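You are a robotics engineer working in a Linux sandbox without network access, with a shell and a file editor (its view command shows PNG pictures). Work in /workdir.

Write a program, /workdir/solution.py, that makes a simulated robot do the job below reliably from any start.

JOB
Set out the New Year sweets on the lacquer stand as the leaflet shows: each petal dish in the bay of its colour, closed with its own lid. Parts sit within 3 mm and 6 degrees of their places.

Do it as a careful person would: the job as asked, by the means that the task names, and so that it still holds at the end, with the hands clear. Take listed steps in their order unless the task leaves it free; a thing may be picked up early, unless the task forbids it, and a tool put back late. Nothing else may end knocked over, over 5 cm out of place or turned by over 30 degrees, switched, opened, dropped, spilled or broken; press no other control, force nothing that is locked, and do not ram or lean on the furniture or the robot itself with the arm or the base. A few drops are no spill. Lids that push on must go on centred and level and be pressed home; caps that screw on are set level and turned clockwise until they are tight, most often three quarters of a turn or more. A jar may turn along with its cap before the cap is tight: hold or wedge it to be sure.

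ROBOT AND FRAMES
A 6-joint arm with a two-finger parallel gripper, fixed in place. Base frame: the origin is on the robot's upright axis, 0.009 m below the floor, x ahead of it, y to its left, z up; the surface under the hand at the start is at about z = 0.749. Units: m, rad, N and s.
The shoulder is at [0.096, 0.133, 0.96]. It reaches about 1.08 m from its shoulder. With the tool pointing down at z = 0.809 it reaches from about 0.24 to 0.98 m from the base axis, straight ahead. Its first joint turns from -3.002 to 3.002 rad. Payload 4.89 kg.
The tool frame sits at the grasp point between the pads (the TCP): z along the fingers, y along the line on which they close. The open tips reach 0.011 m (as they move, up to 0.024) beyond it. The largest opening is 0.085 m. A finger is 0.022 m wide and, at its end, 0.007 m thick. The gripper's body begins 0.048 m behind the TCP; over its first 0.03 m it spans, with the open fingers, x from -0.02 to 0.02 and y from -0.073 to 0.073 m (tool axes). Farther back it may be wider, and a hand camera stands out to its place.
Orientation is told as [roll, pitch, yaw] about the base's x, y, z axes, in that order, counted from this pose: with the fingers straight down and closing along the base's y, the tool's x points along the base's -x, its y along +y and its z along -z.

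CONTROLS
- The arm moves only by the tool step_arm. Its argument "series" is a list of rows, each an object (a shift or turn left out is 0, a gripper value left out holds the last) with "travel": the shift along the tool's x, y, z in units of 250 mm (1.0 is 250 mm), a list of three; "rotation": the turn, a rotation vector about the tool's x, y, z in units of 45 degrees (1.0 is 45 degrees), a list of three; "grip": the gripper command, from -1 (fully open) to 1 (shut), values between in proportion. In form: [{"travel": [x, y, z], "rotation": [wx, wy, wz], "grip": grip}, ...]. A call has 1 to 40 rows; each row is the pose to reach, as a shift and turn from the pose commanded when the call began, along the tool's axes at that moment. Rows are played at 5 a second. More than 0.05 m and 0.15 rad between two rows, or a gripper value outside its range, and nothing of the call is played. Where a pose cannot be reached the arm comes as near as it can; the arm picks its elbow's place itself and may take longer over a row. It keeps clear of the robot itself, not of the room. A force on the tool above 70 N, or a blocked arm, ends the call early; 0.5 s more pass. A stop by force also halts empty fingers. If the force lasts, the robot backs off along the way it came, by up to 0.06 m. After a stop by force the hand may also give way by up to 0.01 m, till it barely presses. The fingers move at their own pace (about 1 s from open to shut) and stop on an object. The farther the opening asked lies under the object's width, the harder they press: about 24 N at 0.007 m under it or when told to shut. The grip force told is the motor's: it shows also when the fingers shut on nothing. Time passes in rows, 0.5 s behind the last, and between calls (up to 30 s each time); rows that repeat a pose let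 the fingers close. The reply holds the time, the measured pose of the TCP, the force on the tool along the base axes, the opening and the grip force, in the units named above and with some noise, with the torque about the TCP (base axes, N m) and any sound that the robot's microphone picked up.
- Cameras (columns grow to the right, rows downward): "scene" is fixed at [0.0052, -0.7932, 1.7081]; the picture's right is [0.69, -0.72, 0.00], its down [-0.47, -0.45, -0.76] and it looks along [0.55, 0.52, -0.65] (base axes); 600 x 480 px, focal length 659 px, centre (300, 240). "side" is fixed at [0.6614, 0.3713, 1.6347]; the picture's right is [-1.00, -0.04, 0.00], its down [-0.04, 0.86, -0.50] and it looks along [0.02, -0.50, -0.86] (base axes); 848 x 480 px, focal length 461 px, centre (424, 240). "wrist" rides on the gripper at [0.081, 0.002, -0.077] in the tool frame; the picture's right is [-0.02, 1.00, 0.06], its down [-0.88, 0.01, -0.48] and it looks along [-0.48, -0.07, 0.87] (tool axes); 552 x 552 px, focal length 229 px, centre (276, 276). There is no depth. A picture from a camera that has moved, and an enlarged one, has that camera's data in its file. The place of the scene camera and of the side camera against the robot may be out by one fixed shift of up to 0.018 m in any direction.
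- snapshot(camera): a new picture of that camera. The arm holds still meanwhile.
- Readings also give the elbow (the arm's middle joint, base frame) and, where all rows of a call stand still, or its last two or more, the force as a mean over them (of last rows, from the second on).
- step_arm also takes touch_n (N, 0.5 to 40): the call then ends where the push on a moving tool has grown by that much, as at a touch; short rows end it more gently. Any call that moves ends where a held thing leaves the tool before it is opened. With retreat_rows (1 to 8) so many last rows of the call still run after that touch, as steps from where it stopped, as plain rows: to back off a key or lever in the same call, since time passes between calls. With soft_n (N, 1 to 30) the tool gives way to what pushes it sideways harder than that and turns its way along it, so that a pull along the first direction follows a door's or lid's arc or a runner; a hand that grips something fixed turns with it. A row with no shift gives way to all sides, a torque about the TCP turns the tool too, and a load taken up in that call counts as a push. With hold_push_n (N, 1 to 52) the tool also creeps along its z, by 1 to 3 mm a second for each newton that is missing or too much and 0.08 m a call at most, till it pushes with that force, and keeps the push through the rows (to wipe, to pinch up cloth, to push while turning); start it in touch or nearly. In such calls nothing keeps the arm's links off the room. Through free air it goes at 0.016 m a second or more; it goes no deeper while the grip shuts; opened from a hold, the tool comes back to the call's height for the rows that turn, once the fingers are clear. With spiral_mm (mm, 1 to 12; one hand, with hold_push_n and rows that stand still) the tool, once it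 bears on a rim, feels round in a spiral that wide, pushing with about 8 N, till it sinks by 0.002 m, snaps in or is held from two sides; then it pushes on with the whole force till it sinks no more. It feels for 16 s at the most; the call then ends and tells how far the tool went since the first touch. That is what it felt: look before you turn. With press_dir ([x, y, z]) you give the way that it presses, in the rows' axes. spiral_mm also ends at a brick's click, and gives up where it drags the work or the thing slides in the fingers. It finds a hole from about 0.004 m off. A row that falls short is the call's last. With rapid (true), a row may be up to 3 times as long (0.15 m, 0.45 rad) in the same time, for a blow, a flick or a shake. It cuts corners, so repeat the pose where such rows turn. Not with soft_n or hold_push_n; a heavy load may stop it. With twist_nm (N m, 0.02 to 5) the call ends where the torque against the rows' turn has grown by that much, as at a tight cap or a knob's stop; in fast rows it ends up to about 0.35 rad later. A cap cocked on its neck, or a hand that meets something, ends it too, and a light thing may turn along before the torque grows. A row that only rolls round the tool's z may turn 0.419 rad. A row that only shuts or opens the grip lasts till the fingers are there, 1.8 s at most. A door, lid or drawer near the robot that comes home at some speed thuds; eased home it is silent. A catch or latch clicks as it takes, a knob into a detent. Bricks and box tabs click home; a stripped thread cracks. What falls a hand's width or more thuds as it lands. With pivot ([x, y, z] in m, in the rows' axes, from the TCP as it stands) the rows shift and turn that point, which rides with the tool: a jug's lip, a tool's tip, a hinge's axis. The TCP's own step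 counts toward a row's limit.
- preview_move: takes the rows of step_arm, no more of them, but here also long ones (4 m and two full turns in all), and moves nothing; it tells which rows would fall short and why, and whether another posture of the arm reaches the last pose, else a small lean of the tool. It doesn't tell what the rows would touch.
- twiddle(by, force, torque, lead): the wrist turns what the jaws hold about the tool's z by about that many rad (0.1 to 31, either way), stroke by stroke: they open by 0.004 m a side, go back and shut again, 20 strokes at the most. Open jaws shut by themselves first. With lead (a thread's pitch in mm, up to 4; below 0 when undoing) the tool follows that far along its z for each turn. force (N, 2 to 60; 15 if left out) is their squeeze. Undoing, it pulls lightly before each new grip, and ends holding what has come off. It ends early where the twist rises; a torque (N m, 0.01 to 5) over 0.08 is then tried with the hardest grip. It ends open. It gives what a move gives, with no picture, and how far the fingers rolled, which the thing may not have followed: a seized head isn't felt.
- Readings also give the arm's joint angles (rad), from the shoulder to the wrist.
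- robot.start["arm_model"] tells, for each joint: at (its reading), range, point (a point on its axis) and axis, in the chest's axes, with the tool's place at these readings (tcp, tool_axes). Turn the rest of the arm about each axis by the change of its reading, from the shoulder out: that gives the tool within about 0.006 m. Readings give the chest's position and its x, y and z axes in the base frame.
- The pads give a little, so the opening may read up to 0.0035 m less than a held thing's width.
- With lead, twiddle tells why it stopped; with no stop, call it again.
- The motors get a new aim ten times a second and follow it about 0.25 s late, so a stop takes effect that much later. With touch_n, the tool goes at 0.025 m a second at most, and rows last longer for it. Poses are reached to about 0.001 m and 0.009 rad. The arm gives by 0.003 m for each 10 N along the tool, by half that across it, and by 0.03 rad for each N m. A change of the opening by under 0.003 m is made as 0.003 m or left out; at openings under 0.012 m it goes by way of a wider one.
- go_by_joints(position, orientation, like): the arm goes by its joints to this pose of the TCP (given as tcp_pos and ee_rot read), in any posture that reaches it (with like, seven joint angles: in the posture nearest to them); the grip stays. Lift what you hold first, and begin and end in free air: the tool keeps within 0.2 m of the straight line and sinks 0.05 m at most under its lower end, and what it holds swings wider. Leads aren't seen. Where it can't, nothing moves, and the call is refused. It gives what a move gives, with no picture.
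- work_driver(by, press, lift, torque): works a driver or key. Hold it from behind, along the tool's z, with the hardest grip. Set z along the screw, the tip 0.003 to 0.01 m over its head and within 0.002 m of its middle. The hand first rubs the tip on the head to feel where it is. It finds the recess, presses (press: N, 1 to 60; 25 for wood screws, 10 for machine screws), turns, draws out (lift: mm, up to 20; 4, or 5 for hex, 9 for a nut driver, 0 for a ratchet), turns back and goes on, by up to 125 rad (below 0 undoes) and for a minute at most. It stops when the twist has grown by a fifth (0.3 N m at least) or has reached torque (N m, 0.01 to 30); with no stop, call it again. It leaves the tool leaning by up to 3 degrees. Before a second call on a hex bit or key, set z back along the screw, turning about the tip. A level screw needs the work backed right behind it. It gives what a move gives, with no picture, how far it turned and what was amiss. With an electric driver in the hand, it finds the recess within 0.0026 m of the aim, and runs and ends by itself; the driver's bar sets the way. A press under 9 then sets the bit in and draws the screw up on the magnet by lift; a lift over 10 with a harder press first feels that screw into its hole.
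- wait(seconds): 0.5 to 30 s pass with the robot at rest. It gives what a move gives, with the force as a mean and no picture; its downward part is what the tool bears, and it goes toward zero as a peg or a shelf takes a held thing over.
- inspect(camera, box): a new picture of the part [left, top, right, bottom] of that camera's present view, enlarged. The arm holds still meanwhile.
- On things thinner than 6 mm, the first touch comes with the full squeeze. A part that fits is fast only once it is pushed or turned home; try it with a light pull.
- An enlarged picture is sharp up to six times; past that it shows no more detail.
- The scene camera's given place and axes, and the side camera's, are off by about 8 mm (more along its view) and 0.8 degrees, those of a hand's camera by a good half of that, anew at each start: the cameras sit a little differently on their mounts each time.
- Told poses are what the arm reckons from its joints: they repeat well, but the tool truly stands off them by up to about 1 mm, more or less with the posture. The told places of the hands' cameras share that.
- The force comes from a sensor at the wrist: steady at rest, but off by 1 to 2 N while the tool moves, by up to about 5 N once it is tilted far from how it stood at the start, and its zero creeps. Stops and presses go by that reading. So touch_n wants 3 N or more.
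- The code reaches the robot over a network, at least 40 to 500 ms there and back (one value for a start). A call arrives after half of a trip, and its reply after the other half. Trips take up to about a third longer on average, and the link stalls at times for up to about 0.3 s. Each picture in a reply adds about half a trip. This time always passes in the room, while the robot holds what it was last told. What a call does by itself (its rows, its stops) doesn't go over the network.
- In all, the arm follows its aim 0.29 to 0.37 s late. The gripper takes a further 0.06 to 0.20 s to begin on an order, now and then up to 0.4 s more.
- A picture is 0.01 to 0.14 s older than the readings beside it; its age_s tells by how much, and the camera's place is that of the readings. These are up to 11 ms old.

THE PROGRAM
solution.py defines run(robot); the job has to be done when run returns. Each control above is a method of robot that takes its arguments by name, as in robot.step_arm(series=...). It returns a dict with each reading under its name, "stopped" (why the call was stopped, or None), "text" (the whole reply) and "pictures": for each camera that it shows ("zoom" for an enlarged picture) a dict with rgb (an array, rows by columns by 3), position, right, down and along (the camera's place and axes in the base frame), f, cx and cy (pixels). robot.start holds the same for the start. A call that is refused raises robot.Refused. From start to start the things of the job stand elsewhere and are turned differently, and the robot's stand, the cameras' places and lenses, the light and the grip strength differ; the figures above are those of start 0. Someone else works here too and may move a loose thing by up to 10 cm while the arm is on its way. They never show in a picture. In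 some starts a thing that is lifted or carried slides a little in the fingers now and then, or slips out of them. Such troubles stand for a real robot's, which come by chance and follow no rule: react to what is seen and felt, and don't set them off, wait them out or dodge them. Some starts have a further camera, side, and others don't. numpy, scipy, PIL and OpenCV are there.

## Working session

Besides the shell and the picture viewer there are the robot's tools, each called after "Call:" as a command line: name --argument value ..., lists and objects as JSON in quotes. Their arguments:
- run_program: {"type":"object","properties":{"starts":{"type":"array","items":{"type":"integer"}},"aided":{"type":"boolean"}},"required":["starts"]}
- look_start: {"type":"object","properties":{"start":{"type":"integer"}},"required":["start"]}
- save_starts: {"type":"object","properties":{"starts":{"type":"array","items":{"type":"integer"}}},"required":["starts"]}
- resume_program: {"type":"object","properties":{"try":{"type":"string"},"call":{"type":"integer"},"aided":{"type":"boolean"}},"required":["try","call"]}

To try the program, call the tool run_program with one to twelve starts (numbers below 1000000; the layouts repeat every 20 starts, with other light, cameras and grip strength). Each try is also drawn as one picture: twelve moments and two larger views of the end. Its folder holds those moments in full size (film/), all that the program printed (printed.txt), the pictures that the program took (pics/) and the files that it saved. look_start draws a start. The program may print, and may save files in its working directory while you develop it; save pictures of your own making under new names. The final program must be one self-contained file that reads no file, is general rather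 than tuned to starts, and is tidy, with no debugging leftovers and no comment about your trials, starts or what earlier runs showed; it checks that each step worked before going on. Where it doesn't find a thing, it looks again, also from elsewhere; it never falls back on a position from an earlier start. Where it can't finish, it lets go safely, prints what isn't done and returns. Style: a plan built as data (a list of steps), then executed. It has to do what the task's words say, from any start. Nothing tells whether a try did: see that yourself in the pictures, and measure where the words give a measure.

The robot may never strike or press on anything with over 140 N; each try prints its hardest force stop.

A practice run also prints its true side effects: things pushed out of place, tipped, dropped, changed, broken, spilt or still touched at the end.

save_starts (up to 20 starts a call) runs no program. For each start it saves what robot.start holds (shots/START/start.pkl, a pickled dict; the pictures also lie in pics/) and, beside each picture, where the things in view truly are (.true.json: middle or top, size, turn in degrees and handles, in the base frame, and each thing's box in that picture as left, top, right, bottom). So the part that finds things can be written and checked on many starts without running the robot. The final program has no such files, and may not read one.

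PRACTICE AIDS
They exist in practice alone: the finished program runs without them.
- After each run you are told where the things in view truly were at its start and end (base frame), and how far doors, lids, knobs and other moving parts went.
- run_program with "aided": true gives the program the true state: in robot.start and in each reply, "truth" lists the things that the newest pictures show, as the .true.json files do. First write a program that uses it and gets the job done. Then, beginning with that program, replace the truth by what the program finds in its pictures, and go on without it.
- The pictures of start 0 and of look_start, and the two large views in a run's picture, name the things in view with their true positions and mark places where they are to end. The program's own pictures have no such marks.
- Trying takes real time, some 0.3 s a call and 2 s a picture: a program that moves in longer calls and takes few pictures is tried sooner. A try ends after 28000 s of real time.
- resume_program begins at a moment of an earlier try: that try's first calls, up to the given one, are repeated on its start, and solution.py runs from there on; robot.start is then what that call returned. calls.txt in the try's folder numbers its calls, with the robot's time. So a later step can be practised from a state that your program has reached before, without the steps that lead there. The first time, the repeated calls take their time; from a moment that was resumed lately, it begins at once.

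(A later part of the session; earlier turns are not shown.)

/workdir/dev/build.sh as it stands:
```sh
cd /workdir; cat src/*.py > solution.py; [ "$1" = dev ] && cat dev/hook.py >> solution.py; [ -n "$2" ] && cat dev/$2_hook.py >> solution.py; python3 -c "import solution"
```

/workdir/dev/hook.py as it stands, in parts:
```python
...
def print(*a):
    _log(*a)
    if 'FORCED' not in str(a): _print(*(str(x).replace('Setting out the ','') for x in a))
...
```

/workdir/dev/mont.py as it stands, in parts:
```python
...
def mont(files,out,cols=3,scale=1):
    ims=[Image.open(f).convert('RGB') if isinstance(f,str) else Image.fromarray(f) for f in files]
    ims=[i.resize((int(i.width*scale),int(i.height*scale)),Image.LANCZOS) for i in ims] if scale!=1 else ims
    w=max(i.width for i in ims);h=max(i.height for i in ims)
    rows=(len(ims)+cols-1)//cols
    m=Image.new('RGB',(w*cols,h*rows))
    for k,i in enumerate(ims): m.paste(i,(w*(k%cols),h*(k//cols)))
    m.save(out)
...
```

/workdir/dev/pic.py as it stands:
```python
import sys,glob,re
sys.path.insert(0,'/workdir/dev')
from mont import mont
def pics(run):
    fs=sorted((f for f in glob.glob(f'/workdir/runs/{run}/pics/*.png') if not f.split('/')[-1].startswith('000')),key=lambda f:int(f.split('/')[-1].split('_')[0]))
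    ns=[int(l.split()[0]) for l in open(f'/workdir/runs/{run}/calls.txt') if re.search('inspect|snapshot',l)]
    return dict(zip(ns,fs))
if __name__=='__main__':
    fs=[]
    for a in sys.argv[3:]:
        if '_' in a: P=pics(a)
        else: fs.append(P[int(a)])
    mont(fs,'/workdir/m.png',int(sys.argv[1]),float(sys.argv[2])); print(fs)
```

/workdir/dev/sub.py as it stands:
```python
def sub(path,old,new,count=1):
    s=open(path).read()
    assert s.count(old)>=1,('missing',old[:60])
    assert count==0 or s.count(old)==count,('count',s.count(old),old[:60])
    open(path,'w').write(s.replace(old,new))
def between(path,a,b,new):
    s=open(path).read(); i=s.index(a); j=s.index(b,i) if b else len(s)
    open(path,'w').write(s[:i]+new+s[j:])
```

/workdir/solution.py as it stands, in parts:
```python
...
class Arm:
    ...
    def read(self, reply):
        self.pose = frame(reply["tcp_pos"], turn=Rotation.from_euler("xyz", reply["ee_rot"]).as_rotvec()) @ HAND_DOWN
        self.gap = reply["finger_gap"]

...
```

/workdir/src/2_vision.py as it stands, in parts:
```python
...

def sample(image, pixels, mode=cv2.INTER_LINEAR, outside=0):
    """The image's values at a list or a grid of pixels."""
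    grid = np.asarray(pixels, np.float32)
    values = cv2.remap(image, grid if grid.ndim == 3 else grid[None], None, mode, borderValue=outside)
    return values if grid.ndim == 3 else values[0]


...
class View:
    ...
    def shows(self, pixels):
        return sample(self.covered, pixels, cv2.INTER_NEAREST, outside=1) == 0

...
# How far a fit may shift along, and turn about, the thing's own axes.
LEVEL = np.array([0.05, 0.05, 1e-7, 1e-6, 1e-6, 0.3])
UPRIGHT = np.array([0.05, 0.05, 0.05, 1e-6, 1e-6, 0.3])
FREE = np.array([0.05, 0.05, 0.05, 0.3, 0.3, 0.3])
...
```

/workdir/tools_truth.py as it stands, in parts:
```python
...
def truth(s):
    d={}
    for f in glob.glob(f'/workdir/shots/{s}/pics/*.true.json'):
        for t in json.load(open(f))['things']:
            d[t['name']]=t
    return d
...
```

View /workdir/m.png

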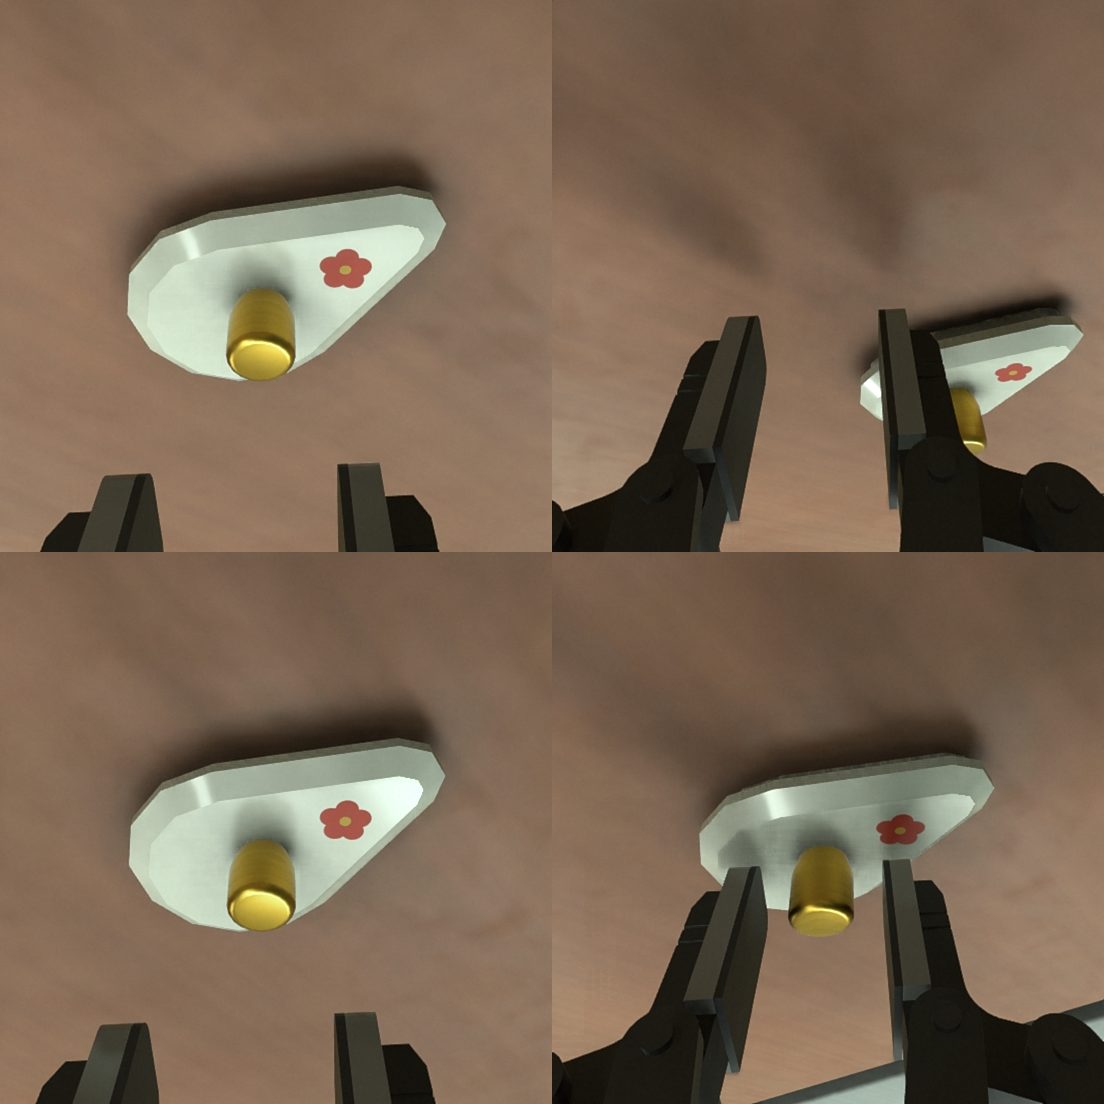

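Call:
run_program --starts '[212,213,214,215,216,217,218,219,3321,4548,7765,9911]'

```text
start 212: the program ran to its end; ended at 479 s after 283 calls; force stops 0; side effects: none; picture: runs/019_start212/film.png
truly, at the start (base frame, m): lacquer sweets stand middle [0.46, 0.547, 0.743], turned -50.0 degrees; pink petal dish middle [0.196, 0.562, 0.748], turned -161.0 degrees; pink petal lid middle [0.823, 0.422, 0.745], turned 32.0 degrees; yellow petal dish middle [0.299, 0.727, 0.748], turned -119.0 degrees; yellow petal lid middle [0.711, 0.487, 0.745], turned -84.0 degrees; green petal dish middle [0.108, 0.846, 0.748], turned 167.0 degrees; green petal lid middle [0.642, 0.651, 0.745], turned -5.0 degrees; blue petal dish middle [0.463, 0.203, 0.748], turned -31.0 degrees; blue petal lid middle [0.719, 0.365, 0.745], turned 65.0 degrees; white petal dish middle [0.061, 0.54, 0.748], turned -64.0 degrees; white petal lid middle [0.495, 0.75, 0.745], turned 96.0 degrees
truly, at the end (base frame, m): lacquer sweets stand middle [0.46, 0.547, 0.743], turned -50.0 degrees; pink petal dish middle [0.516, 0.596, 0.763], turned 40.0 degrees; pink petal lid middle [0.516, 0.596, 0.789], turned 40.0 degrees; yellow petal dish middle [0.432, 0.615, 0.763], turned 112.0 degrees; yellow petal lid middle [0.432, 0.615, 0.789], turned 113.0 degrees; green petal dish middle [0.387, 0.542, 0.763], turned -176.0 degrees; green petal lid middle [0.387, 0.541, 0.789], turned -176.0 degrees; blue petal dish middle [0.443, 0.476, 0.763], turned -103.0 degrees; blue petal lid middle [0.443, 0.476, 0.789], turned -103.0 degrees; white petal dish middle [0.523, 0.51, 0.763], turned -31.0 degrees; white petal lid middle [0.523, 0.509, 0.789], turned -31.0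 degrees
All five dishes are set out and closed.

start 213: the program ran to its end; ended at 394 s after 298 calls; force stops 0; side effects: none; picture: runs/019_start213/film.png
truly, at the start (base frame, m): lacquer sweets stand middle [0.393, 0.498, 0.761], turned -43.0 degrees; pink petal dish middle [0.698, 0.244, 0.767], turned 23.0 degrees; pink petal lid middle [0.12, 0.728, 0.764], turned 160.0 degrees; yellow petal dish middle [0.73, 0.462, 0.767], turned -128.0 degrees; yellow petal lid middle [0.157, 0.599, 0.764], turned -41.0 degrees; green petal dish middle [0.414, 0.73, 0.767], turned 90.0 degrees; green petal lid middle [0.645, 0.386, 0.764], turned -14.0 degrees; blue petal dish middle [0.304, 0.76, 0.767], turned -18.0 degrees; blue petal lid middle [0.619, 0.129, 0.764], turned 147.0 degrees; white petal dish middle [0.541, 0.283, 0.767], turned -124.0 degrees; white petal lid middle [0.037, 0.558, 0.764], turned 79.0 degrees
truly, at the end (base frame, m): lacquer sweets stand middle [0.393, 0.498, 0.761], turned -43.0 degrees; pink petal dish middle [0.449, 0.559, 0.784], turned 47.0 degrees; pink petal lid middle [0.449, 0.559, 0.812], turned 47.0 degrees; yellow petal dish middle [0.354, 0.57, 0.784], turned 119.0 degrees; yellow petal lid middle [0.354, 0.57, 0.812], turned 119.0 degrees; green petal dish middle [0.313, 0.482, 0.784], turned -169.0 degrees; green petal lid middle [0.312, 0.482, 0.812], turned -169.0 degrees; blue petal dish middle [0.384, 0.417, 0.784], turned -97.0 degrees; blue petal lid middle [0.384, 0.418, 0.812], turned -97.0 degrees; white petal dish middle [0.468, 0.464, 0.784], turned -25.0 degrees; white petal lid middle [0.468, 0.465, 0.812], turned -25.0 degrees
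All five dishes are set out and closed.

start 214: the program ran to its end; ended at 430 s after 324 calls; force stops 0; side effects: none; picture: runs/019_start214/film.png
truly, at the start (base frame, m): lacquer sweets stand middle [0.625, -0.089, 0.744], turned -86.0 degrees; pink petal dish middle [0.384, 0.103, 0.749], turned 142.0 degrees; pink petal lid middle [0.754, 0.131, 0.746], turned -115.0 degrees; yellow petal dish middle [0.584, 0.342, 0.749], turned 137.0 degrees; yellow petal lid middle [0.736, -0.439, 0.746], turned -162.0 degrees; green petal dish middle [0.523, 0.187, 0.749], turned -17.0 degrees; green petal lid middle [0.549, -0.344, 0.746], turned 81.0 degrees; blue petal dish middle [0.692, 0.183, 0.749], turned 10.0 degrees; blue petal lid middle [0.821, -0.179, 0.746], turned -161.0 degrees; white petal dish middle [0.742, -0.277, 0.749], turned -155.0 degrees; white petal lid middle [0.639, -0.332, 0.746], turned -171.0 degrees
truly, at the end (base frame, m): lacquer sweets stand middle [0.625, -0.089, 0.744], turned -86.0 degrees; pink petal dish middle [0.698, -0.084, 0.764], turned 3.0 degrees; pink petal lid middle [0.697, -0.084, 0.789], turned 4.0 degrees; yellow petal dish middle [0.643, -0.02, 0.764], turned 76.0 degrees; yellow petal lid middle [0.643, -0.021, 0.789], turned 76.0 degrees; green petal dish middle [0.564, -0.051, 0.764], turned 148.0 degrees; green petal lid middle [0.564, -0.052, 0.789], turned 147.0 degrees; blue petal dish middle [0.571, -0.135, 0.764], turned -140.0 degrees; blue petal lid middle [0.571, -0.135, 0.789], turned -140.0 degrees; white petal dish middle [0.652, -0.156, 0.764], turned -69.0 degrees; white petal lid middle [0.653, -0.156, 0.789], turned -69.0 degrees
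Setting out the blue lid: it is not where it was.
All five dishes are set out and closed.

start 215: the program ran to its end; ended at 424 s after 312 calls; force stops 0; side effects: none; picture: runs/019_start215/film.png
truly, at the start (base frame, m): lacquer sweets stand middle [0.424, 0.494, 0.759], turned -35.0 degrees; pink petal dish middle [0.245, 0.656, 0.763], turned -143.0 degrees; pink petal lid middle [0.672, 0.476, 0.761], turned 145.0 degrees; yellow petal dish middle [0.528, 0.718, 0.763], turned -76.0 degrees; yellow petal lid middle [0.297, 0.774, 0.761], turned 7.0 degrees; green petal dish middle [0.079, 0.446, 0.763], turned -150.0 degrees; green petal lid middle [0.171, 0.737, 0.761], turned -144.0 degrees; blue petal dish middle [0.836, 0.333, 0.763], turned -162.0 degrees; blue petal lid middle [0.674, 0.221, 0.761], turned 133.0 degrees; white petal dish middle [0.772, 0.507, 0.763], turned -173.0 degrees; white petal lid middle [0.602, 0.594, 0.761], turned 151.0 degrees
truly, at the end (base frame, m): lacquer sweets stand middle [0.424, 0.494, 0.759], turned -35.0 degrees; pink petal dish middle [0.466, 0.553, 0.778], turned 54.0 degrees; pink petal lid middle [0.465, 0.553, 0.803], turned 54.0 degrees; yellow petal dish middle [0.382, 0.552, 0.778], turned 127.0 degrees; yellow petal lid middle [0.382, 0.553, 0.803], turned 126.0 degrees; green petal dish middle [0.356, 0.472, 0.778], turned -161.0 degrees; green petal lid middle [0.356, 0.472, 0.803], turned -162.0 degrees; blue petal dish middle [0.424, 0.423, 0.778], turned -89.0 degrees; blue petal lid middle [0.425, 0.423, 0.803], turned -90.0 degrees; white petal dish middle [0.492, 0.473, 0.778], turned -18.0 degrees; white petal lid middle [0.492, 0.473, 0.803], turned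 -18.0 degrees
Setting out the blue lid: it slipped out of the fingers.
All five dishes are set out and closed.

start 216: the program ran to its end; ended at 451 s after 318 calls; force stops 0; side effects: none; picture: runs/019_start216/film.png
truly, at the start (base frame, m): lacquer sweets stand middle [0.429, 0.414, 0.755], turned -56.0 degrees; pink petal dish middle [0.278, 0.608, 0.76], turned 34.0 degrees; pink petal lid middle [0.367, 0.737, 0.757], turned -91.0 degrees; yellow petal dish middle [0.16, 0.477, 0.76], turned -29.0 degrees; yellow petal lid middle [0.653, 0.251, 0.757], turned 36.0 degrees; green petal dish middle [0.17, 0.729, 0.76], turned 94.0 degrees; green petal lid middle [0.558, 0.614, 0.757], turned -66.0 degrees; blue petal dish middle [0.663, 0.509, 0.76], turned 177.0 degrees; blue petal lid middle [0.805, 0.159, 0.757], turned -100.0 degrees; white petal dish middle [0.511, 0.115, 0.76], turned 143.0 degrees; white petal lid middle [0.767, 0.316, 0.757], turned 80.0 degrees
truly, at the end (base frame, m): lacquer sweets stand middle [0.429, 0.414, 0.755], turned -56.0 degrees; pink petal dish middle [0.499, 0.459, 0.777], turned 34.0 degrees; pink petal lid middle [0.499, 0.46, 0.806], turned 34.0 degrees; yellow petal dish middle [0.407, 0.493, 0.777], turned 106.0 degrees; yellow petal lid middle [0.407, 0.494, 0.806], turned 106.0 degrees; green petal dish middle [0.347, 0.417, 0.777], turned 178.0 degrees; green petal lid middle [0.347, 0.416, 0.806], turned 178.0 degrees; blue petal dish middle [0.401, 0.336, 0.777], turned -110.0 degrees; blue petal lid middle [0.401, 0.336, 0.806], turned -111.0 degrees; white petal dish middle [0.495, 0.362, 0.777], turned -38.0 degrees; white petal lid middle [0.495, 0.362, 0.806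], turned -38.0 degrees
Setting out the white dish: it slipped out of the fingers.
All five dishes are set out and closed.

start 217: the program ran to its end; ended at 409 s after 293 calls; force stops 0; side effects: none; picture: runs/019_start217/film.png
truly, at the start (base frame, m): lacquer sweets stand middle [0.573, 0.078, 0.758], turned -35.0 degrees; pink petal dish middle [0.746, 0.44, 0.763], turned 29.0 degrees; pink petal lid middle [0.458, 0.32, 0.76], turned -38.0 degrees; yellow petal dish middle [0.74, 0.321, 0.763], turned 148.0 degrees; yellow petal lid middle [0.508, -0.19, 0.76], turned 166.0 degrees; green petal dish middle [0.892, -0.136, 0.763], turned 168.0 degrees; green petal lid middle [0.39, 0.48, 0.76], turned 75.0 degrees; blue petal dish middle [0.744, -0.277, 0.763], turned -138.0 degrees; blue petal lid middle [0.716, -0.181, 0.76], turned 161.0 degrees; white petal dish middle [0.793, 0.078, 0.763], turned -143.0 degrees; white petal lid middle [0.59, 0.33, 0.76], turned 5.0 degrees
truly, at the end (base frame, m): lacquer sweets stand middle [0.573, 0.078, 0.758], turned -35.0 degrees; pink petal dish middle [0.614, 0.136, 0.778], turned 55.0 degrees; pink petal lid middle [0.614, 0.135, 0.802], turned 56.0 degrees; yellow petal dish middle [0.53, 0.134, 0.778], turned 127.0 degrees; yellow petal lid middle [0.531, 0.134, 0.802], turned 127.0 degrees; green petal dish middle [0.507, 0.055, 0.778], turned -161.0 degrees; green petal lid middle [0.507, 0.054, 0.802], turned -161.0 degrees; blue petal dish middle [0.576, 0.007, 0.778], turned -89.0 degrees; blue petal lid middle [0.576, 0.007, 0.802], turned -89.0 degrees; white petal dish middle [0.642, 0.058, 0.778], turned -17.0 degrees; white petal lid middle [0.641, 0.058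, 0.802], turned -17.0 degrees
All five dishes are set out and closed.

start 218: the program ran to its end; ended at 443 s after 302 calls; force stops 0; side effects: none; picture: runs/019_start218/film.png
truly, at the start (base frame, m): lacquer sweets stand middle [0.474, 0.372, 0.747], turned -70.0 degrees; pink petal dish middle [0.529, -0.062, 0.751], turned 148.0 degrees; pink petal lid middle [0.246, 0.681, 0.749], turned 46.0 degrees; yellow petal dish middle [0.682, 0.415, 0.751], turned 122.0 degrees; yellow petal lid middle [0.793, 0.266, 0.749], turned 33.0 degrees; green petal dish middle [0.562, 0.081, 0.751], turned -158.0 degrees; green petal lid middle [0.479, 0.746, 0.749], turned 92.0 degrees; blue petal dish middle [0.649, 0.191, 0.751], turned -146.0 degrees; blue petal lid middle [0.523, 0.606, 0.749], turned -68.0 degrees; white petal dish middle [0.226, 0.462, 0.751], turned 122.0 degrees; white petal lid middle [0.346, 0.556, 0.749], turned -137.0 degrees
truly, at the end (base frame, m): lacquer sweets stand middle [0.474, 0.372, 0.747], turned -70.0 degrees; pink petal dish middle [0.544, 0.396, 0.767], turned 19.0 degrees; pink petal lid middle [0.543, 0.397, 0.792], turned 20.0 degrees; yellow petal dish middle [0.472, 0.446, 0.767], turned 92.0 degrees; yellow petal lid middle [0.472, 0.446, 0.792], turned 92.0 degrees; green petal dish middle [0.404, 0.393, 0.767], turned 164.0 degrees; green petal lid middle [0.403, 0.393, 0.792], turned 164.0 degrees; blue petal dish middle [0.433, 0.312, 0.767], turned -124.0 degrees; blue petal lid middle [0.433, 0.312, 0.792], turned -124.0 degrees; white petal dish middle [0.519, 0.313, 0.767], turned -53.0 degrees; white petal lid middle [0.519, 0.313, 0.792], turned -52.0 degrees
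All five dishes are set out and closed.

start 219: the program ran to its end; ended at 387 s after 291 calls; force stops 0; side effects: none; picture: runs/019_start219/film.png
truly, at the start (base frame, m): lacquer sweets stand middle [0.621, -0.056, 0.757], turned -136.0 degrees; pink petal dish middle [0.867, 0.016, 0.762], turned -94.0 degrees; pink petal lid middle [0.396, -0.306, 0.759], turned -53.0 degrees; yellow petal dish middle [0.636, -0.325, 0.762], turned 31.0 degrees; yellow petal lid middle [0.728, -0.436, 0.759], turned 108.0 degrees; green petal dish middle [0.691, 0.293, 0.762], turned -13.0 degrees; green petal lid middle [0.471, -0.442, 0.759], turned 134.0 degrees; blue petal dish middle [0.616, 0.204, 0.762], turned -18.0 degrees; blue petal lid middle [0.841, 0.182, 0.759], turned -176.0 degrees; white petal dish middle [0.705, 0.177, 0.762], turned 11.0 degrees; white petal lid middle [0.828, -0.401, 0.759], turned 103.0 degrees
truly, at the end (base frame, m): lacquer sweets stand middle [0.621, -0.056, 0.757], turned -136.0 degrees; pink petal dish middle [0.673, -0.111, 0.778], turned -46.0 degrees; pink petal lid middle [0.674, -0.11, 0.804], turned -46.0 degrees; yellow petal dish middle [0.688, -0.024, 0.778], turned 26.0 degrees; yellow petal lid middle [0.689, -0.024, 0.804], turned 26.0 degrees; green petal dish middle [0.61, 0.018, 0.778], turned 98.0 degrees; green petal lid middle [0.611, 0.018, 0.804], turned 98.0 degrees; blue petal dish middle [0.547, -0.043, 0.778], turned 170.0 degrees; blue petal lid middle [0.547, -0.043, 0.804], turned 170.0 degrees; white petal dish middle [0.586, -0.122, 0.778], turned -118.0 degrees; white petal lid middle [0.586, -0.122, 0.804], turned -118.0 degrees
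All five dishes are set out and closed.

start 3321: the program ran to its end; ended at 488 s after 300 calls; force stops 0; side effects: none; picture: runs/019_start3321/film.png
truly, at the start (base frame, m): lacquer sweets stand middle [0.589, 0.361, 0.753], turned -38.0 degrees; pink petal dish middle [0.4, 0.477, 0.758], turned 22.0 degrees; pink petal lid middle [0.838, 0.231, 0.756], turned 112.0 degrees; yellow petal dish middle [0.687, 0.105, 0.758], turned -173.0 degrees; yellow petal lid middle [0.235, 0.532, 0.756], turned -127.0 degrees; green petal dish middle [0.628, 0.002, 0.758], turned 76.0 degrees; green petal lid middle [0.677, 0.538, 0.756], turned 142.0 degrees; blue petal dish middle [0.358, 0.58, 0.758], turned -78.0 degrees; blue petal lid middle [0.788, 0.06, 0.756], turned -129.0 degrees; white petal dish middle [0.565, 0.666, 0.758], turned 82.0 degrees; white petal lid middle [0.836, 0.352, 0.756], turned 113.0 degrees
truly, at the end (base frame, m): lacquer sweets stand middle [0.589, 0.361, 0.753], turned -38.0 degrees; pink petal dish middle [0.641, 0.426, 0.776], turned 51.0 degrees; pink petal lid middle [0.64, 0.426, 0.804], turned 51.0 degrees; yellow petal dish middle [0.543, 0.43, 0.776], turned 124.0 degrees; yellow petal lid middle [0.544, 0.43, 0.804], turned 124.0 degrees; green petal dish middle [0.51, 0.338, 0.776], turned -165.0 degrees; green petal lid middle [0.511, 0.338, 0.804], turned -165.0 degrees; blue petal dish middle [0.586, 0.278, 0.776], turned -92.0 degrees; blue petal lid middle [0.587, 0.278, 0.804], turned -92.0 degrees; white petal dish middle [0.667, 0.332, 0.776], turned -21.0 degrees; white petal lid middle [0.667, 0.331, 0.804], turned -21.0 degrees
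All five dishes are set out and closed.

start 4548: the program ran to its end; ended at 486 s after 292 calls; force stops 0; side effects: none; picture: runs/019_start4548/film.png
truly, at the start (base frame, m): lacquer sweets stand middle [0.503, 0.439, 0.748], turned -46.0 degrees; pink petal dish middle [0.509, 0.844, 0.753], turned 98.0 degrees; pink petal lid middle [0.749, 0.53, 0.75], turned 138.0 degrees; yellow petal dish middle [0.379, 0.677, 0.753], turned -47.0 degrees; yellow petal lid middle [0.463, 0.184, 0.75], turned 48.0 degrees; green petal dish middle [0.302, 0.575, 0.753], turned -6.0 degrees; green petal lid middle [0.702, 0.291, 0.75], turned -119.0 degrees; blue petal dish middle [0.788, 0.265, 0.753], turned 64.0 degrees; blue petal lid middle [0.66, 0.611, 0.75], turned -15.0 degrees; white petal dish middle [0.166, 0.683, 0.753], turned -7.0 degrees; white petal lid middle [0.945, 0.276, 0.75], turned -47.0 degrees
truly, at the end (base frame, m): lacquer sweets stand middle [0.503, 0.439, 0.748], turned -46.0 degrees; pink petal dish middle [0.556, 0.491, 0.769], turned 44.0 degrees; pink petal lid middle [0.556, 0.491, 0.795], turned 44.0 degrees; yellow petal dish middle [0.47, 0.506, 0.769], turned 116.0 degrees; yellow petal lid middle [0.47, 0.506, 0.795], turned 116.0 degrees; green petal dish middle [0.429, 0.429, 0.769], turned -171.0 degrees; green petal lid middle [0.428, 0.429, 0.795], turned -172.0 degrees; blue petal dish middle [0.49, 0.367, 0.769], turned -100.0 degrees; blue petal lid middle [0.49, 0.367, 0.795], turned -100.0 degrees; white petal dish middle [0.568, 0.405, 0.769], turned -28.0 degrees; white petal lid middle [0.568, 0.405, 0.795], turned -28.0 degrees
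All five dishes are set out and closed.

start 7765: the program ran to its end; ended at 406 s after 304 calls; force stops 0; side effects: none; picture: runs/019_start7765/film.png
truly, at the start (base frame, m): lacquer sweets stand middle [0.41, 0.394, 0.753], turned 65.0 degrees; pink petal dish middle [0.671, 0.089, 0.758], turned -77.0 degrees; pink petal lid middle [0.543, 0.235, 0.755], turned 72.0 degrees; yellow petal dish middle [0.507, 0.658, 0.758], turned 105.0 degrees; yellow petal lid middle [0.423, 0.748, 0.755], turned 145.0 degrees; green petal dish middle [0.279, 0.723, 0.758], turned -112.0 degrees; green petal lid middle [0.814, 0.278, 0.755], turned 179.0 degrees; blue petal dish middle [0.2, 0.708, 0.758], turned -141.0 degrees; blue petal lid middle [0.228, 0.574, 0.755], turned -88.0 degrees; white petal dish middle [0.672, 0.338, 0.758], turned -118.0 degrees; white petal lid middle [0.608, 0.591, 0.755], turned 94.0 degrees
truly, at the end (base frame, m): lacquer sweets stand middle [0.41, 0.394, 0.753], turned 65.0 degrees; pink petal dish middle [0.344, 0.425, 0.773], turned 155.0 degrees; pink petal lid middle [0.344, 0.425, 0.799], turned 155.0 degrees; yellow petal dish middle [0.36, 0.34, 0.773], turned -133.0 degrees; yellow petal lid middle [0.361, 0.341, 0.799], turned -133.0 degrees; green petal dish middle [0.446, 0.33, 0.773], turned -61.0 degrees; green petal lid middle [0.446, 0.33, 0.799], turned -61.0 degrees; blue petal dish middle [0.483, 0.409, 0.773], turned 11.0 degrees; blue petal lid middle [0.483, 0.409, 0.799], turned 11.0 degrees; white petal dish middle [0.419, 0.467, 0.773], turned 83.0 degrees; white petal lid middle [0.419, 0.467, 0.799], turned 82.0 degrees
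All five dishes are set out and closed.

start 9911: the program ran to its end; ended at 459 s after 296 calls; force stops 0; side effects: none; picture: runs/019_start9911/film.png
truly, at the start (base frame, m): lacquer sweets stand middle [0.576, -0.231, 0.762], turned 141.0 degrees; pink petal dish middle [0.686, -0.49, 0.766], turned 143.0 degrees; pink petal lid middle [0.841, -0.331, 0.764], turned 73.0 degrees; yellow petal dish middle [0.91, -0.165, 0.766], turned 64.0 degrees; yellow petal lid middle [0.311, -0.465, 0.764], turned 138.0 degrees; green petal dish middle [0.507, -0.609, 0.766], turned -148.0 degrees; green petal lid middle [0.442, -0.424, 0.764], turned 69.0 degrees; blue petal dish middle [0.757, -0.089, 0.766], turned 158.0 degrees; blue petal lid middle [0.838, -0.034, 0.764], turned 146.0 degrees; white petal dish middle [0.607, -0.569, 0.766], turned -145.0 degrees; white petal lid middle [0.591, 0.077, 0.764], turned 43.0 degrees
truly, at the end (base frame, m): lacquer sweets stand middle [0.576, -0.231, 0.762], turned 141.0 degrees; pink petal dish middle [0.528, -0.289, 0.782], turned -129.0 degrees; pink petal lid middle [0.528, -0.29, 0.808], turned -129.0 degrees; yellow petal dish middle [0.617, -0.294, 0.782], turned -57.0 degrees; yellow petal lid middle [0.617, -0.294, 0.808], turned -57.0 degrees; green petal dish middle [0.648, -0.212, 0.782], turned 16.0 degrees; green petal lid middle [0.648, -0.212, 0.808], turned 15.0 degrees; blue petal dish middle [0.58, -0.156, 0.782], turned 87.0 degrees; blue petal lid middle [0.58, -0.156, 0.808], turned 87.0 degrees; white petal dish middle [0.506, -0.205, 0.782], turned 159.0 degrees; white petal lid middle [0.506, -0.205, 0.808], turned 159.0 degrees
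All five dishes are set out and closed.
```

```bash
cd /workdir && cat > dev/ends.txt <<'E'
200 655 -121 762 -99 735 -134 784 -9 736 -135 813 -9 692 -50 784 63 692 -50 813 63 598 -64 784 135 598 -64 813 135 583 -157 784 -153 583 -157 813 -153 668 -201 784 -81 668 -201 813 -81
201 589 361 753 -38 641 426 776 51 641 426 804 51 544 429 776 123 544 430 804 123 510 339 776 -165 511 338 804 -165 586 279 776 -93 587 279 804 -93 666 332 776 -21 667 333 804 -21
202 632 -84 750 92 551 -87 772 -178 551 -87 800 -178 610 -162 772 -106 610 -162 800 -107 699 -129 772 -34 699 -129 800 -34 697 -35 772 38 697 -34 800 38 605 -8 772 110 605 -8 800 110
203 609 272 748 -55 668 314 768 35 669 314 793 35 588 342 768 107 589 342 793 107 536 274 768 179 537 274 793 179 585 204 768 -109 585 205 793 -109 666 228 768 -37 666 228 793 -37
204 504 423 755 -33 547 491 777 57 547 491 805 57 453 485 777 129 453 485 805 129 430 394 777 -159 430 394 805 -159 509 343 777 -86 509 343 805 -87 583 403 777 -15 583 404 805 -15
205 410 394 753 65 344 425 773 155 344 425 799 155 360 341 773 -133 360 341 799 -133 446 329 773 -61 446 330 799 -61 483 408 773 11 482 408 799 10 420 468 773 83 420 468 799 83
206 488 375 743 -50 543 421 762 40 543 421 787 39 460 441 762 112 460 441 787 112 415 369 762 -176 415 369 787 -176 470 305 762 -104 469 305 787 -104 549 336 762 -32 548 336 787 -32
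207 487 326 760 -78 562 342 782 12 562 342 809 12 495 403 782 84 496 403 809 84 416 357 782 156 417 358 809 156 435 268 782 -132 435 269 809 -132 525 259 782 -60 525 259 809 -60
208 503 439 748 -46 555 491 769 44 555 491 795 44 469 506 769 116 469 506 795 116 429 428 769 -172 429 428 795 -172 490 366 769 -100 490 366 795 -100 568 405 769 -28 569 405 795 -28
209 584 87 753 35 542 148 773 125 542 148 799 125 514 65 773 -163 514 65 799 -163 583 14 773 -91 583 15 799 -90 654 64 773 -19 654 63 799 -19 628 146 773 53 628 147 799 53
210 478 449 761 -23 507 517 781 67 507 517 807 67 423 498 781 139 423 498 807 139 414 411 781 -149 414 411 807 -149 495 378 781 -77 495 378 807 -77 552 442 781 -5 552 443 807 -5
211 576 -231 762 141 528 -289 782 -129 529 -289 808 -129 617 -294 782 -57 617 -294 808 -57 648 -212 782 15 649 -212 808 15 580 -156 782 87 580 -157 808 87 506 -204 782 159 507 -204 808 159
212 460 547 743 -50 516 596 763 40 516 596 789 40 432 615 763 112 432 615 789 113 387 542 763 -176 387 541 789 -176 443 476 763 -103 443 476 789 -103 523 510 763 -31 523 509 789 -31
213 393 498 761 -43 449 559 784 47 449 559 812 47 354 570 784 119 354 570 812 119 313 482 784 -169 312 482 812 -169 384 417 784 -97 384 418 812 -97 468 464 784 -25 468 465 812 -25
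214 625 -89 744 -86 698 -84 764 3 697 -84 789 4 643 -20 764 76 643 -21 789 76 564 -51 764 148 564 -52 789 147 571 -135 764 -140 571 -135 789 -140 652 -156 764 -69 653 -156 789 -69
215 424 494 759 -35 466 553 778 54 465 553 803 54 382 552 778 127 382 553 803 126 356 472 778 -161 356 472 803 -162 424 423 778 -89 425 423 803 -90 492 473 778 -18 492 473 803 -18
216 429 414 755 -56 499 459 777 34 499 460 806 34 407 493 777 106 407 494 806 106 347 417 777 178 347 416 806 178 401 336 777 -110 401 336 806 -111 495 362 777 -38 495 362 806 -38
217 573 78 758 -35 614 136 778 55 614 135 802 56 530 134 778 127 531 134 802 127 507 55 778 -161 507 54 802 -161 576 7 778 -89 576 7 802 -89 642 58 778 -17 641 58 802 -17
218 474 372 747 -70 544 396 767 19 543 397 792 20 472 446 767 92 472 446 792 92 404 393 767 164 403 393 792 164 433 312 767 -124 433 312 792 -124 519 313 767 -53 519 313 792 -52
219 621 -56 757 -136 673 -111 778 -46 674 -110 804 -46 688 -24 778 26 689 -24 804 26 610 18 778 98 611 18 804 98 547 -43 778 170 547 -43 804 170 586 -122 778 -118 586 -122 804 -118
3321 589 361 753 -38 641 426 776 51 640 426 804 51 543 430 776 124 544 430 804 124 510 338 776 -165 511 338 804 -165 586 278 776 -92 587 278 804 -92 667 332 776 -21 667 331 804 -21
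4548 503 439 748 -46 556 491 769 44 556 491 795 44 470 506 769 116 470 506 795 116 429 429 769 -171 428 429 795 -172 490 367 769 -100 490 367 795 -100 568 405 769 -28 568 405 795 -28
7765 410 394 753 65 344 425 773 155 344 425 799 155 360 340 773 -133 361 341 799 -133 446 330 773 -61 446 330 799 -61 483 409 773 11 483 409 799 11 419 467 773 83 419 467 799 82
9911 576 -231 762 141 528 -289 782 -129 528 -290 808 -129 617 -294 782 -57 617 -294 808 -57 648 -212 782 16 648 -212 808 15 580 -156 782 87 580 -156 808 87 506 -205 782 159 506 -205 808 159
E
cat > dev/measure.py <<'E'
import sys; sys.path.insert(0,'/workdir')
import numpy as np, tools_truth
for line in open('/workdir/dev/ends.txt'):
    v=np.array(line.split(),float); s=int(v[0]); P=v[1:].reshape(11,4)
    T=tools_truth.truth(s%20); T=list(T.values()) if isinstance(T,dict) else T
    st=[t for t in T if 'stand' in t['name']][0]; u=st['size'][0]/0.2753; table=st['foot_top_z'][0]*1e3+(P[0,2]-st['centre'][2]*1e3)
    E=[]
    for i in range(10):
        a=P[0,3]+90+72*(i//2); r=np.radians(a)
        e=P[1+i,:3]-[*P[0,:2],table]-u*np.array([80.45*np.cos(r),80.45*np.sin(r),(35.4,63.8)[i%2]])
        E.append((np.linalg.norm(e),abs(e[2]),abs((P[1+i,3]-a+180)%360-180)))
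    print(s,'unit %.3f'%u,'worst mm / z / deg',np.round(np.max(E,0),1))
E
python3 dev/measure.py; cp solution.py dev/solution_24ok.py
```

```text
200 unit 0.999 worst mm / z / deg [2.2 0.4 0. ]
201 unit 1.024 worst mm / z / deg [1.5 0.7 1. ]
202 unit 1.006 worst mm / z / deg [1.5 0.4 1. ]
203 unit 0.904 worst mm / z / deg [1.9 1.  0. ]
204 unit 0.999 worst mm / z / deg [2.3 0.6 1. ]
205 unit 0.915 worst mm / z / deg [1.5 0.6 1. ]
206 unit 0.894 worst mm / z / deg [1.7 0.4 1. ]
207 unit 0.963 worst mm / z / deg [1.2 0.9 0. ]
208 unit 0.926 worst mm / z / deg [2.  1.2 0. ]
209 unit 0.912 worst mm / z / deg [1.4 0.3 1. ]
210 unit 0.915 worst mm / z / deg [1.1 0.6 0. ]
211 unit 0.930 worst mm / z / deg [0.9 0.3 0. ]
212 unit 0.912 worst mm / z / deg [2.1 0.3 1. ]
213 unit 1.017 worst mm / z / deg [1.8 1.  0. ]
214 unit 0.894 worst mm / z / deg [1.9 0.4 1. ]
215 unit 0.886 worst mm / z / deg [2.3 0.6 1. ]
216 unit 1.024 worst mm / z / deg [2.  0.4 1. ]
217 unit 0.883 worst mm / z / deg [1.9 0.8 1. ]
218 unit 0.915 worst mm / z / deg [1.6 0.6 1. ]
219 unit 0.934 worst mm / z / deg [1.4 1.  0. ]
3321 unit 1.024 worst mm / z / deg [1.9 0.7 1. ]
4548 unit 0.926 worst mm / z / deg [1.8 1.2 1. ]
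7765 unit 0.915 worst mm / z / deg [1.6 0.6 1. ]
9911 unit 0.930 worst mm / z / deg [1.3 0.3 1. ]
```

```bash
cd /workdir && python3 - <<'E'
import ast,re,collections
s=open('solution.py').read(); t=ast.parse(s)
words=collections.Counter(re.findall(r'[A-Za-z_]\w*',s))
names=set()
for n in ast.walk(t):
    if isinstance(n,(ast.FunctionDef,ast.ClassDef)): names.add(n.name)
    if isinstance(n,ast.Name) and isinstance(n.ctx,ast.Store): names.add(n.id)
    if isinstance(n,ast.Attribute) and isinstance(n.ctx,ast.Store): names.add(n.attr)
    if isinstance(n,ast.alias): names.add((n.asname or n.name).split('.')[0])
print('used once:',[n for n in names if words[n]<2])
E
grep -n "print(\|open(\|truth\|import \|trial\|start [0-9]\|debug" solution.py
for r in 018_start205 019_start214; do echo $r; grep -n -B3 " wait" runs/$r/calls.txt | tail -n +30 | tr '\n' ';'; echo; done; cat dev/mont.py
```

```text
used once: ['__str__', 'LEVEL']
8:from dataclasses import dataclass, field
9:from itertools import combinations, product
10:from typing import NamedTuple
12:import cv2
13:import numpy as np
14:from numpy.linalg import inv, norm
15:from scipy import fft
16:from scipy.optimize import least_squares, linear_sum_assignment
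17:from scipy.spatial import ConvexHull
18:from scipy.spatial.transform import Rotation
495:        crowd, scores, trials = crowd[best], scores[best], crowd[best]
497:        trials[:, :3, 3] += shifts * [2 * MM, 2 * MM, 6 * MM]
498:        trials[:, :3, :3] = Rotation.from_rotvec(turns * [0.1, 0.1, 0.03]).as_matrix() @ trials[:, :3, :3]
499:        tried = rated(trials)
500:        crowd[tried > scores], scores = trials[tried > scores], np.maximum(scores, tried)
1062:        print(f"Setting out {part}: it is nowhere to be seen.")
1267:                print(f"Freeing the hand: {trouble}.")
1295:                print(f"Setting out {part}: {trouble}.")
1323:        print(f"Stopped: {trouble}.")
1333:    print(f"Not set out: {', '.join(undone)}." if undone else "All five dishes are set out and closed.")
018_start205

019_start214

import sys
from PIL import Image
def mont(files,out,cols=3,scale=1):
    ims=[Image.open(f).convert('RGB') if isinstance(f,str) else Image.fromarray(f) for f in files]
    ims=[i.resize((int(i.width*scale),int(i.height*scale)),Image.LANCZOS) for i in ims] if scale!=1 else ims
    w=max(i.width for i in ims);h=max(i.height for i in ims)
    rows=(len(ims)+cols-1)//cols
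    m=Image.new('RGB',(w*cols,h*rows))
    for k,i in enumerate(ims): m.paste(i,(w*(k%cols),h*(k//cols)))
    m.save(out)
if __name__=='__main__':
    mont(sys.argv[4:],sys.argv[1],int(sys.argv[2]),float(sys.argv[3]))
```

```bash
cd /workdir && for r in 018_start205 019_start214; do echo $r; grep -B6 " wait" runs/$r/calls.txt | awk '$1>25' | tr '\n' ';'; echo; done
```

```text
018_start205
50 95.5 s inspect;51 98.2 s step_arm;52 98.4 s inspect;53 98.8 s inspect;54 104.5 s step_arm;55 104.8 s inspect;56 107.5 s wait;242 386.0 s step_arm;243 386.2 s inspect;244 388.5 s step_arm;245 388.7 s inspect;246 391.2 s step_arm;247 393.2 s step_arm;248 395.4 s wait;
019_start214
201 268.4 s inspect;202 272.2 s step_arm;203 272.3 s inspect;204 274.1 s step_arm;205 276.2 s step_arm;206 276.2 s inspect;207 278.7 s wait;
```

```bash
cd /workdir && python3 - <<'E'
import sys; sys.path.insert(0,'dev')
from pic import pics
from mont import mont
a=pics('018_start205'); b=pics('019_start214')
nxt=lambda P,n:P[min(k for k in P if k>n)]
mont([a[55],nxt(a,56),'runs/018_start205/pics/000_scene.png',b[203],b[206],nxt(b,207)],'m.png',3,0.8)
from PIL import Image
import numpy as np
ims=[np.array(Image.open(f'runs/019_start{s}/film.png').convert('RGB').crop((0,600,1280,1000))) for s in (3321,4548,7765,9911)]
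mont(ims,'m2.png',1,1)
E
```

```text
(no output)
```

View /workdir/m.png

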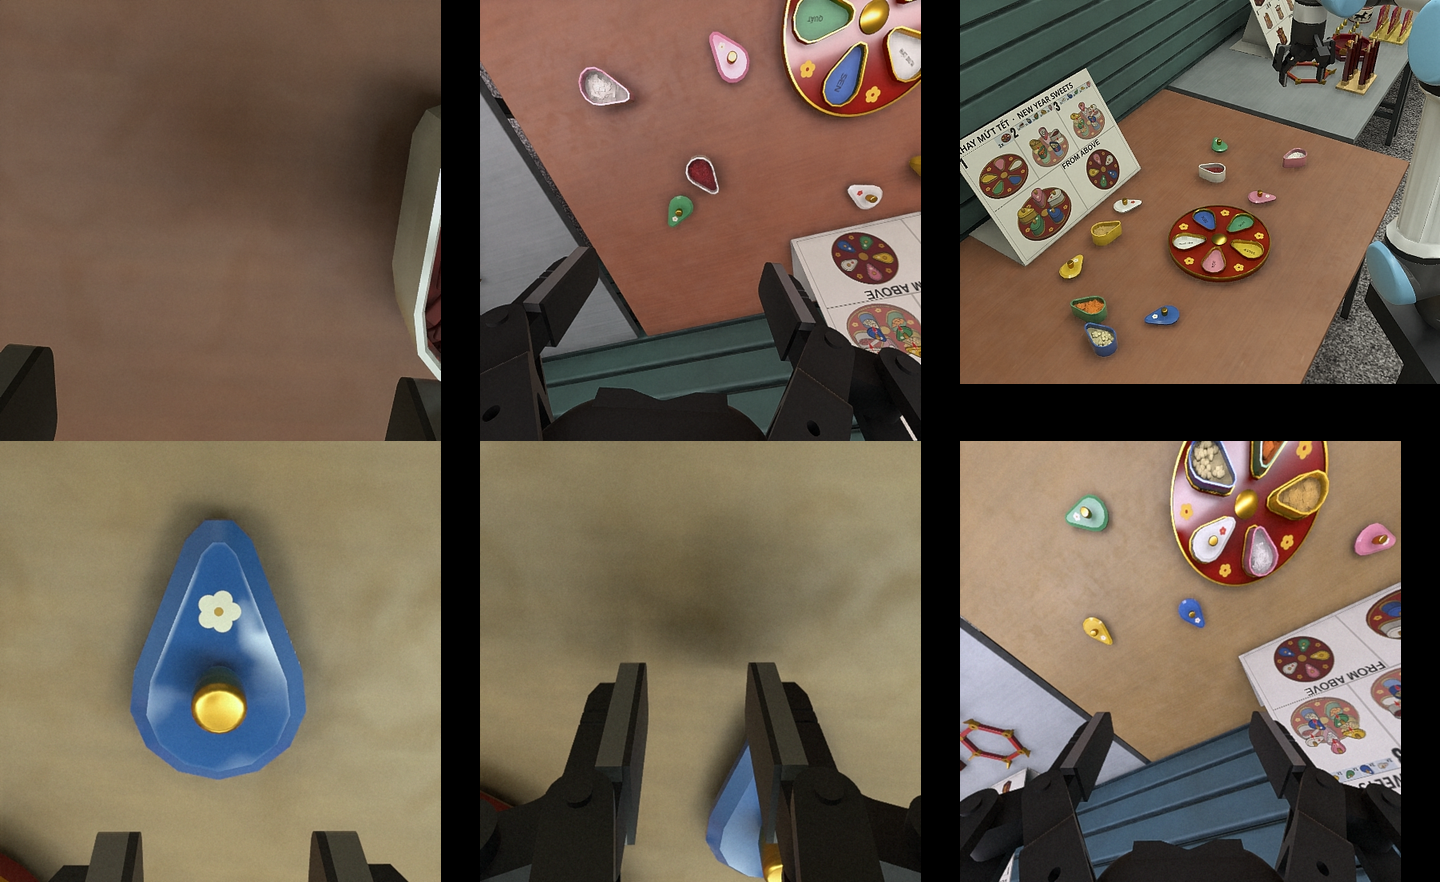

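View /workdir/m2.png

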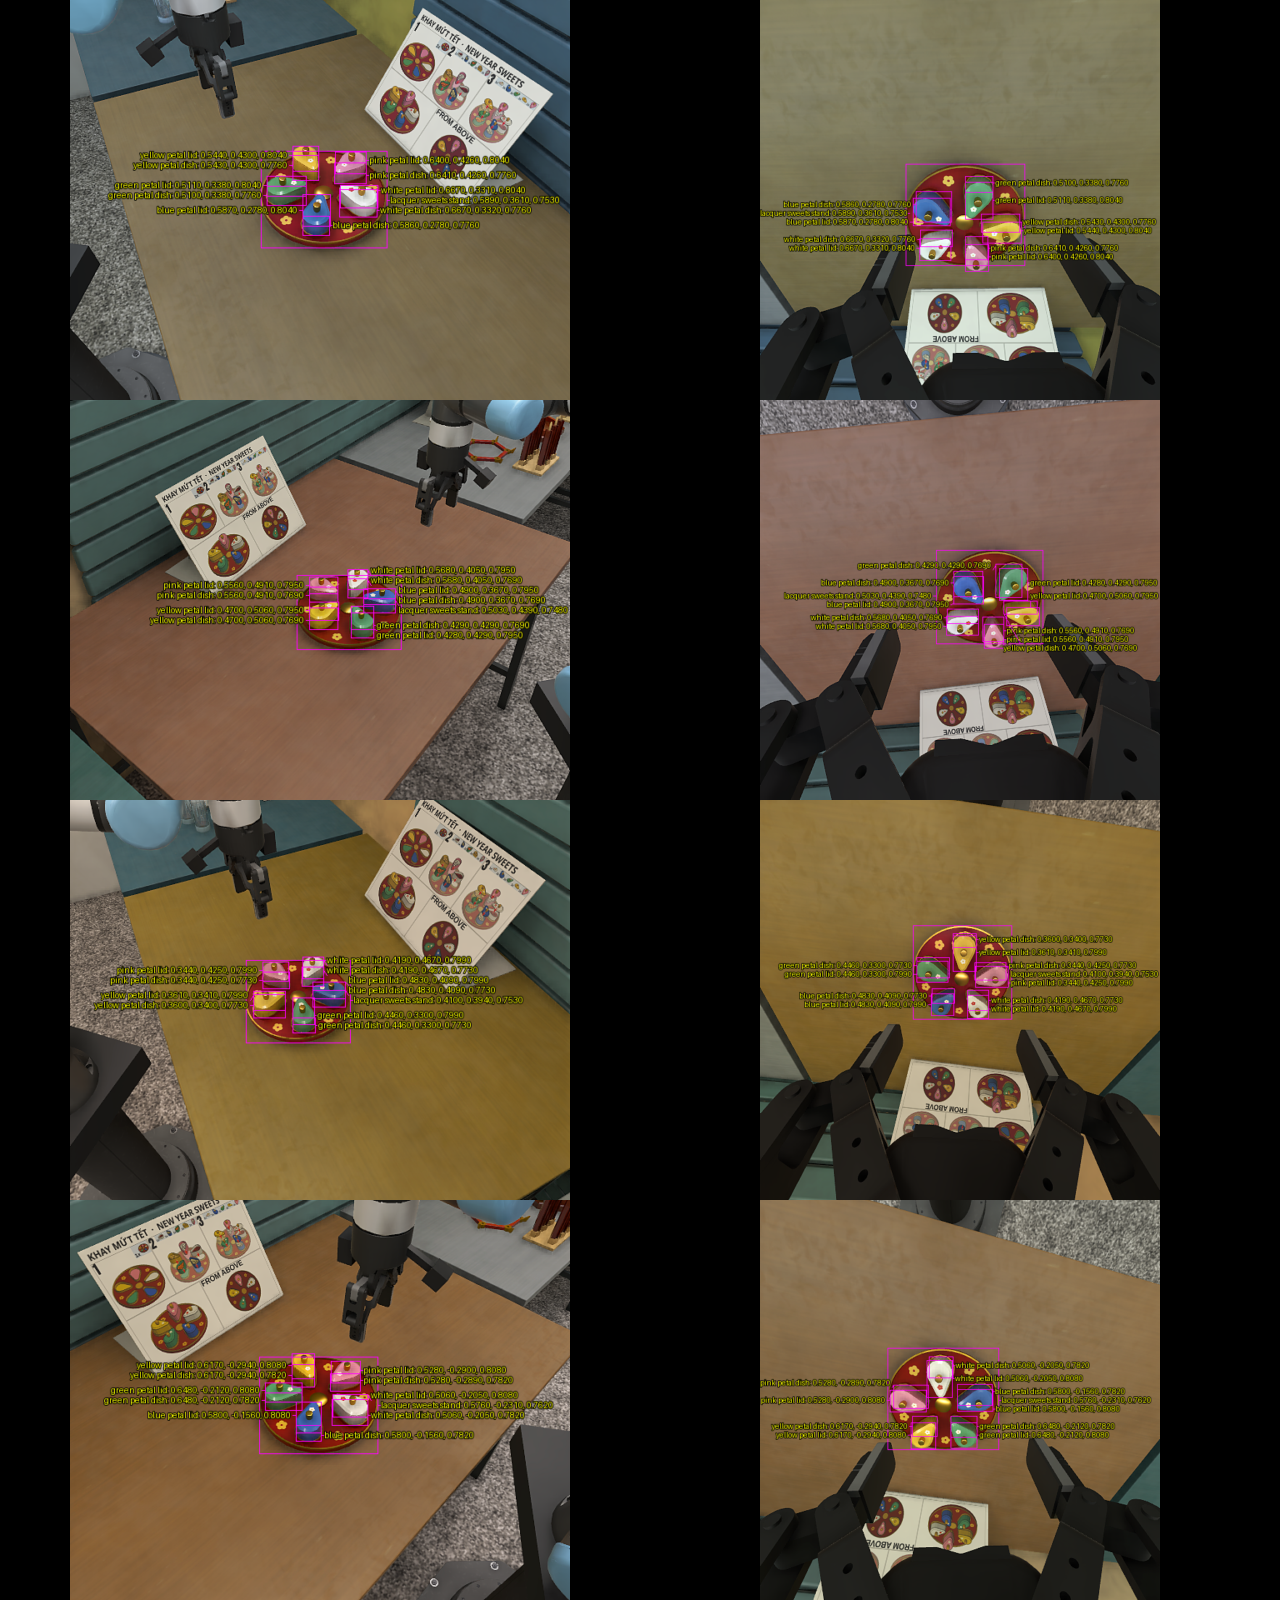

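```bash
cd /workdir && PYTHONPATH=dev python3 - <<'E'
from sub import *
p='src/2_vision.py'
sub(p,'LEVEL = np.array([0.05, 0.05, 1e-7, 1e-6, 1e-6, 0.3])\n','')
sub(p,'mode=cv2.INTER_LINEAR, outside=0)','mode=cv2.INTER_LINEAR, border=0)')
sub(p,'borderValue=outside','borderValue=border')
sub(p,'cv2.INTER_NEAREST, outside=1)','cv2.INTER_NEAREST, border=1)')
E
sh dev/build.sh && diff solution.py dev/solution_24ok.py
```

```text
251c251
< def sample(image, pixels, mode=cv2.INTER_LINEAR, border=0):
---
> def sample(image, pixels, mode=cv2.INTER_LINEAR, outside=0):
254c254
<     values = cv2.remap(image, grid if grid.ndim == 3 else grid[None], None, mode, borderValue=border)
---
>     values = cv2.remap(image, grid if grid.ndim == 3 else grid[None], None, mode, borderValue=outside)
295c295
<         return sample(self.covered, pixels, cv2.INTER_NEAREST, border=1) == 0
---
>         return sample(self.covered, pixels, cv2.INTER_NEAREST, outside=1) == 0
347a348
> LEVEL = np.array([0.05, 0.05, 1e-7, 1e-6, 1e-6, 0.3])
```

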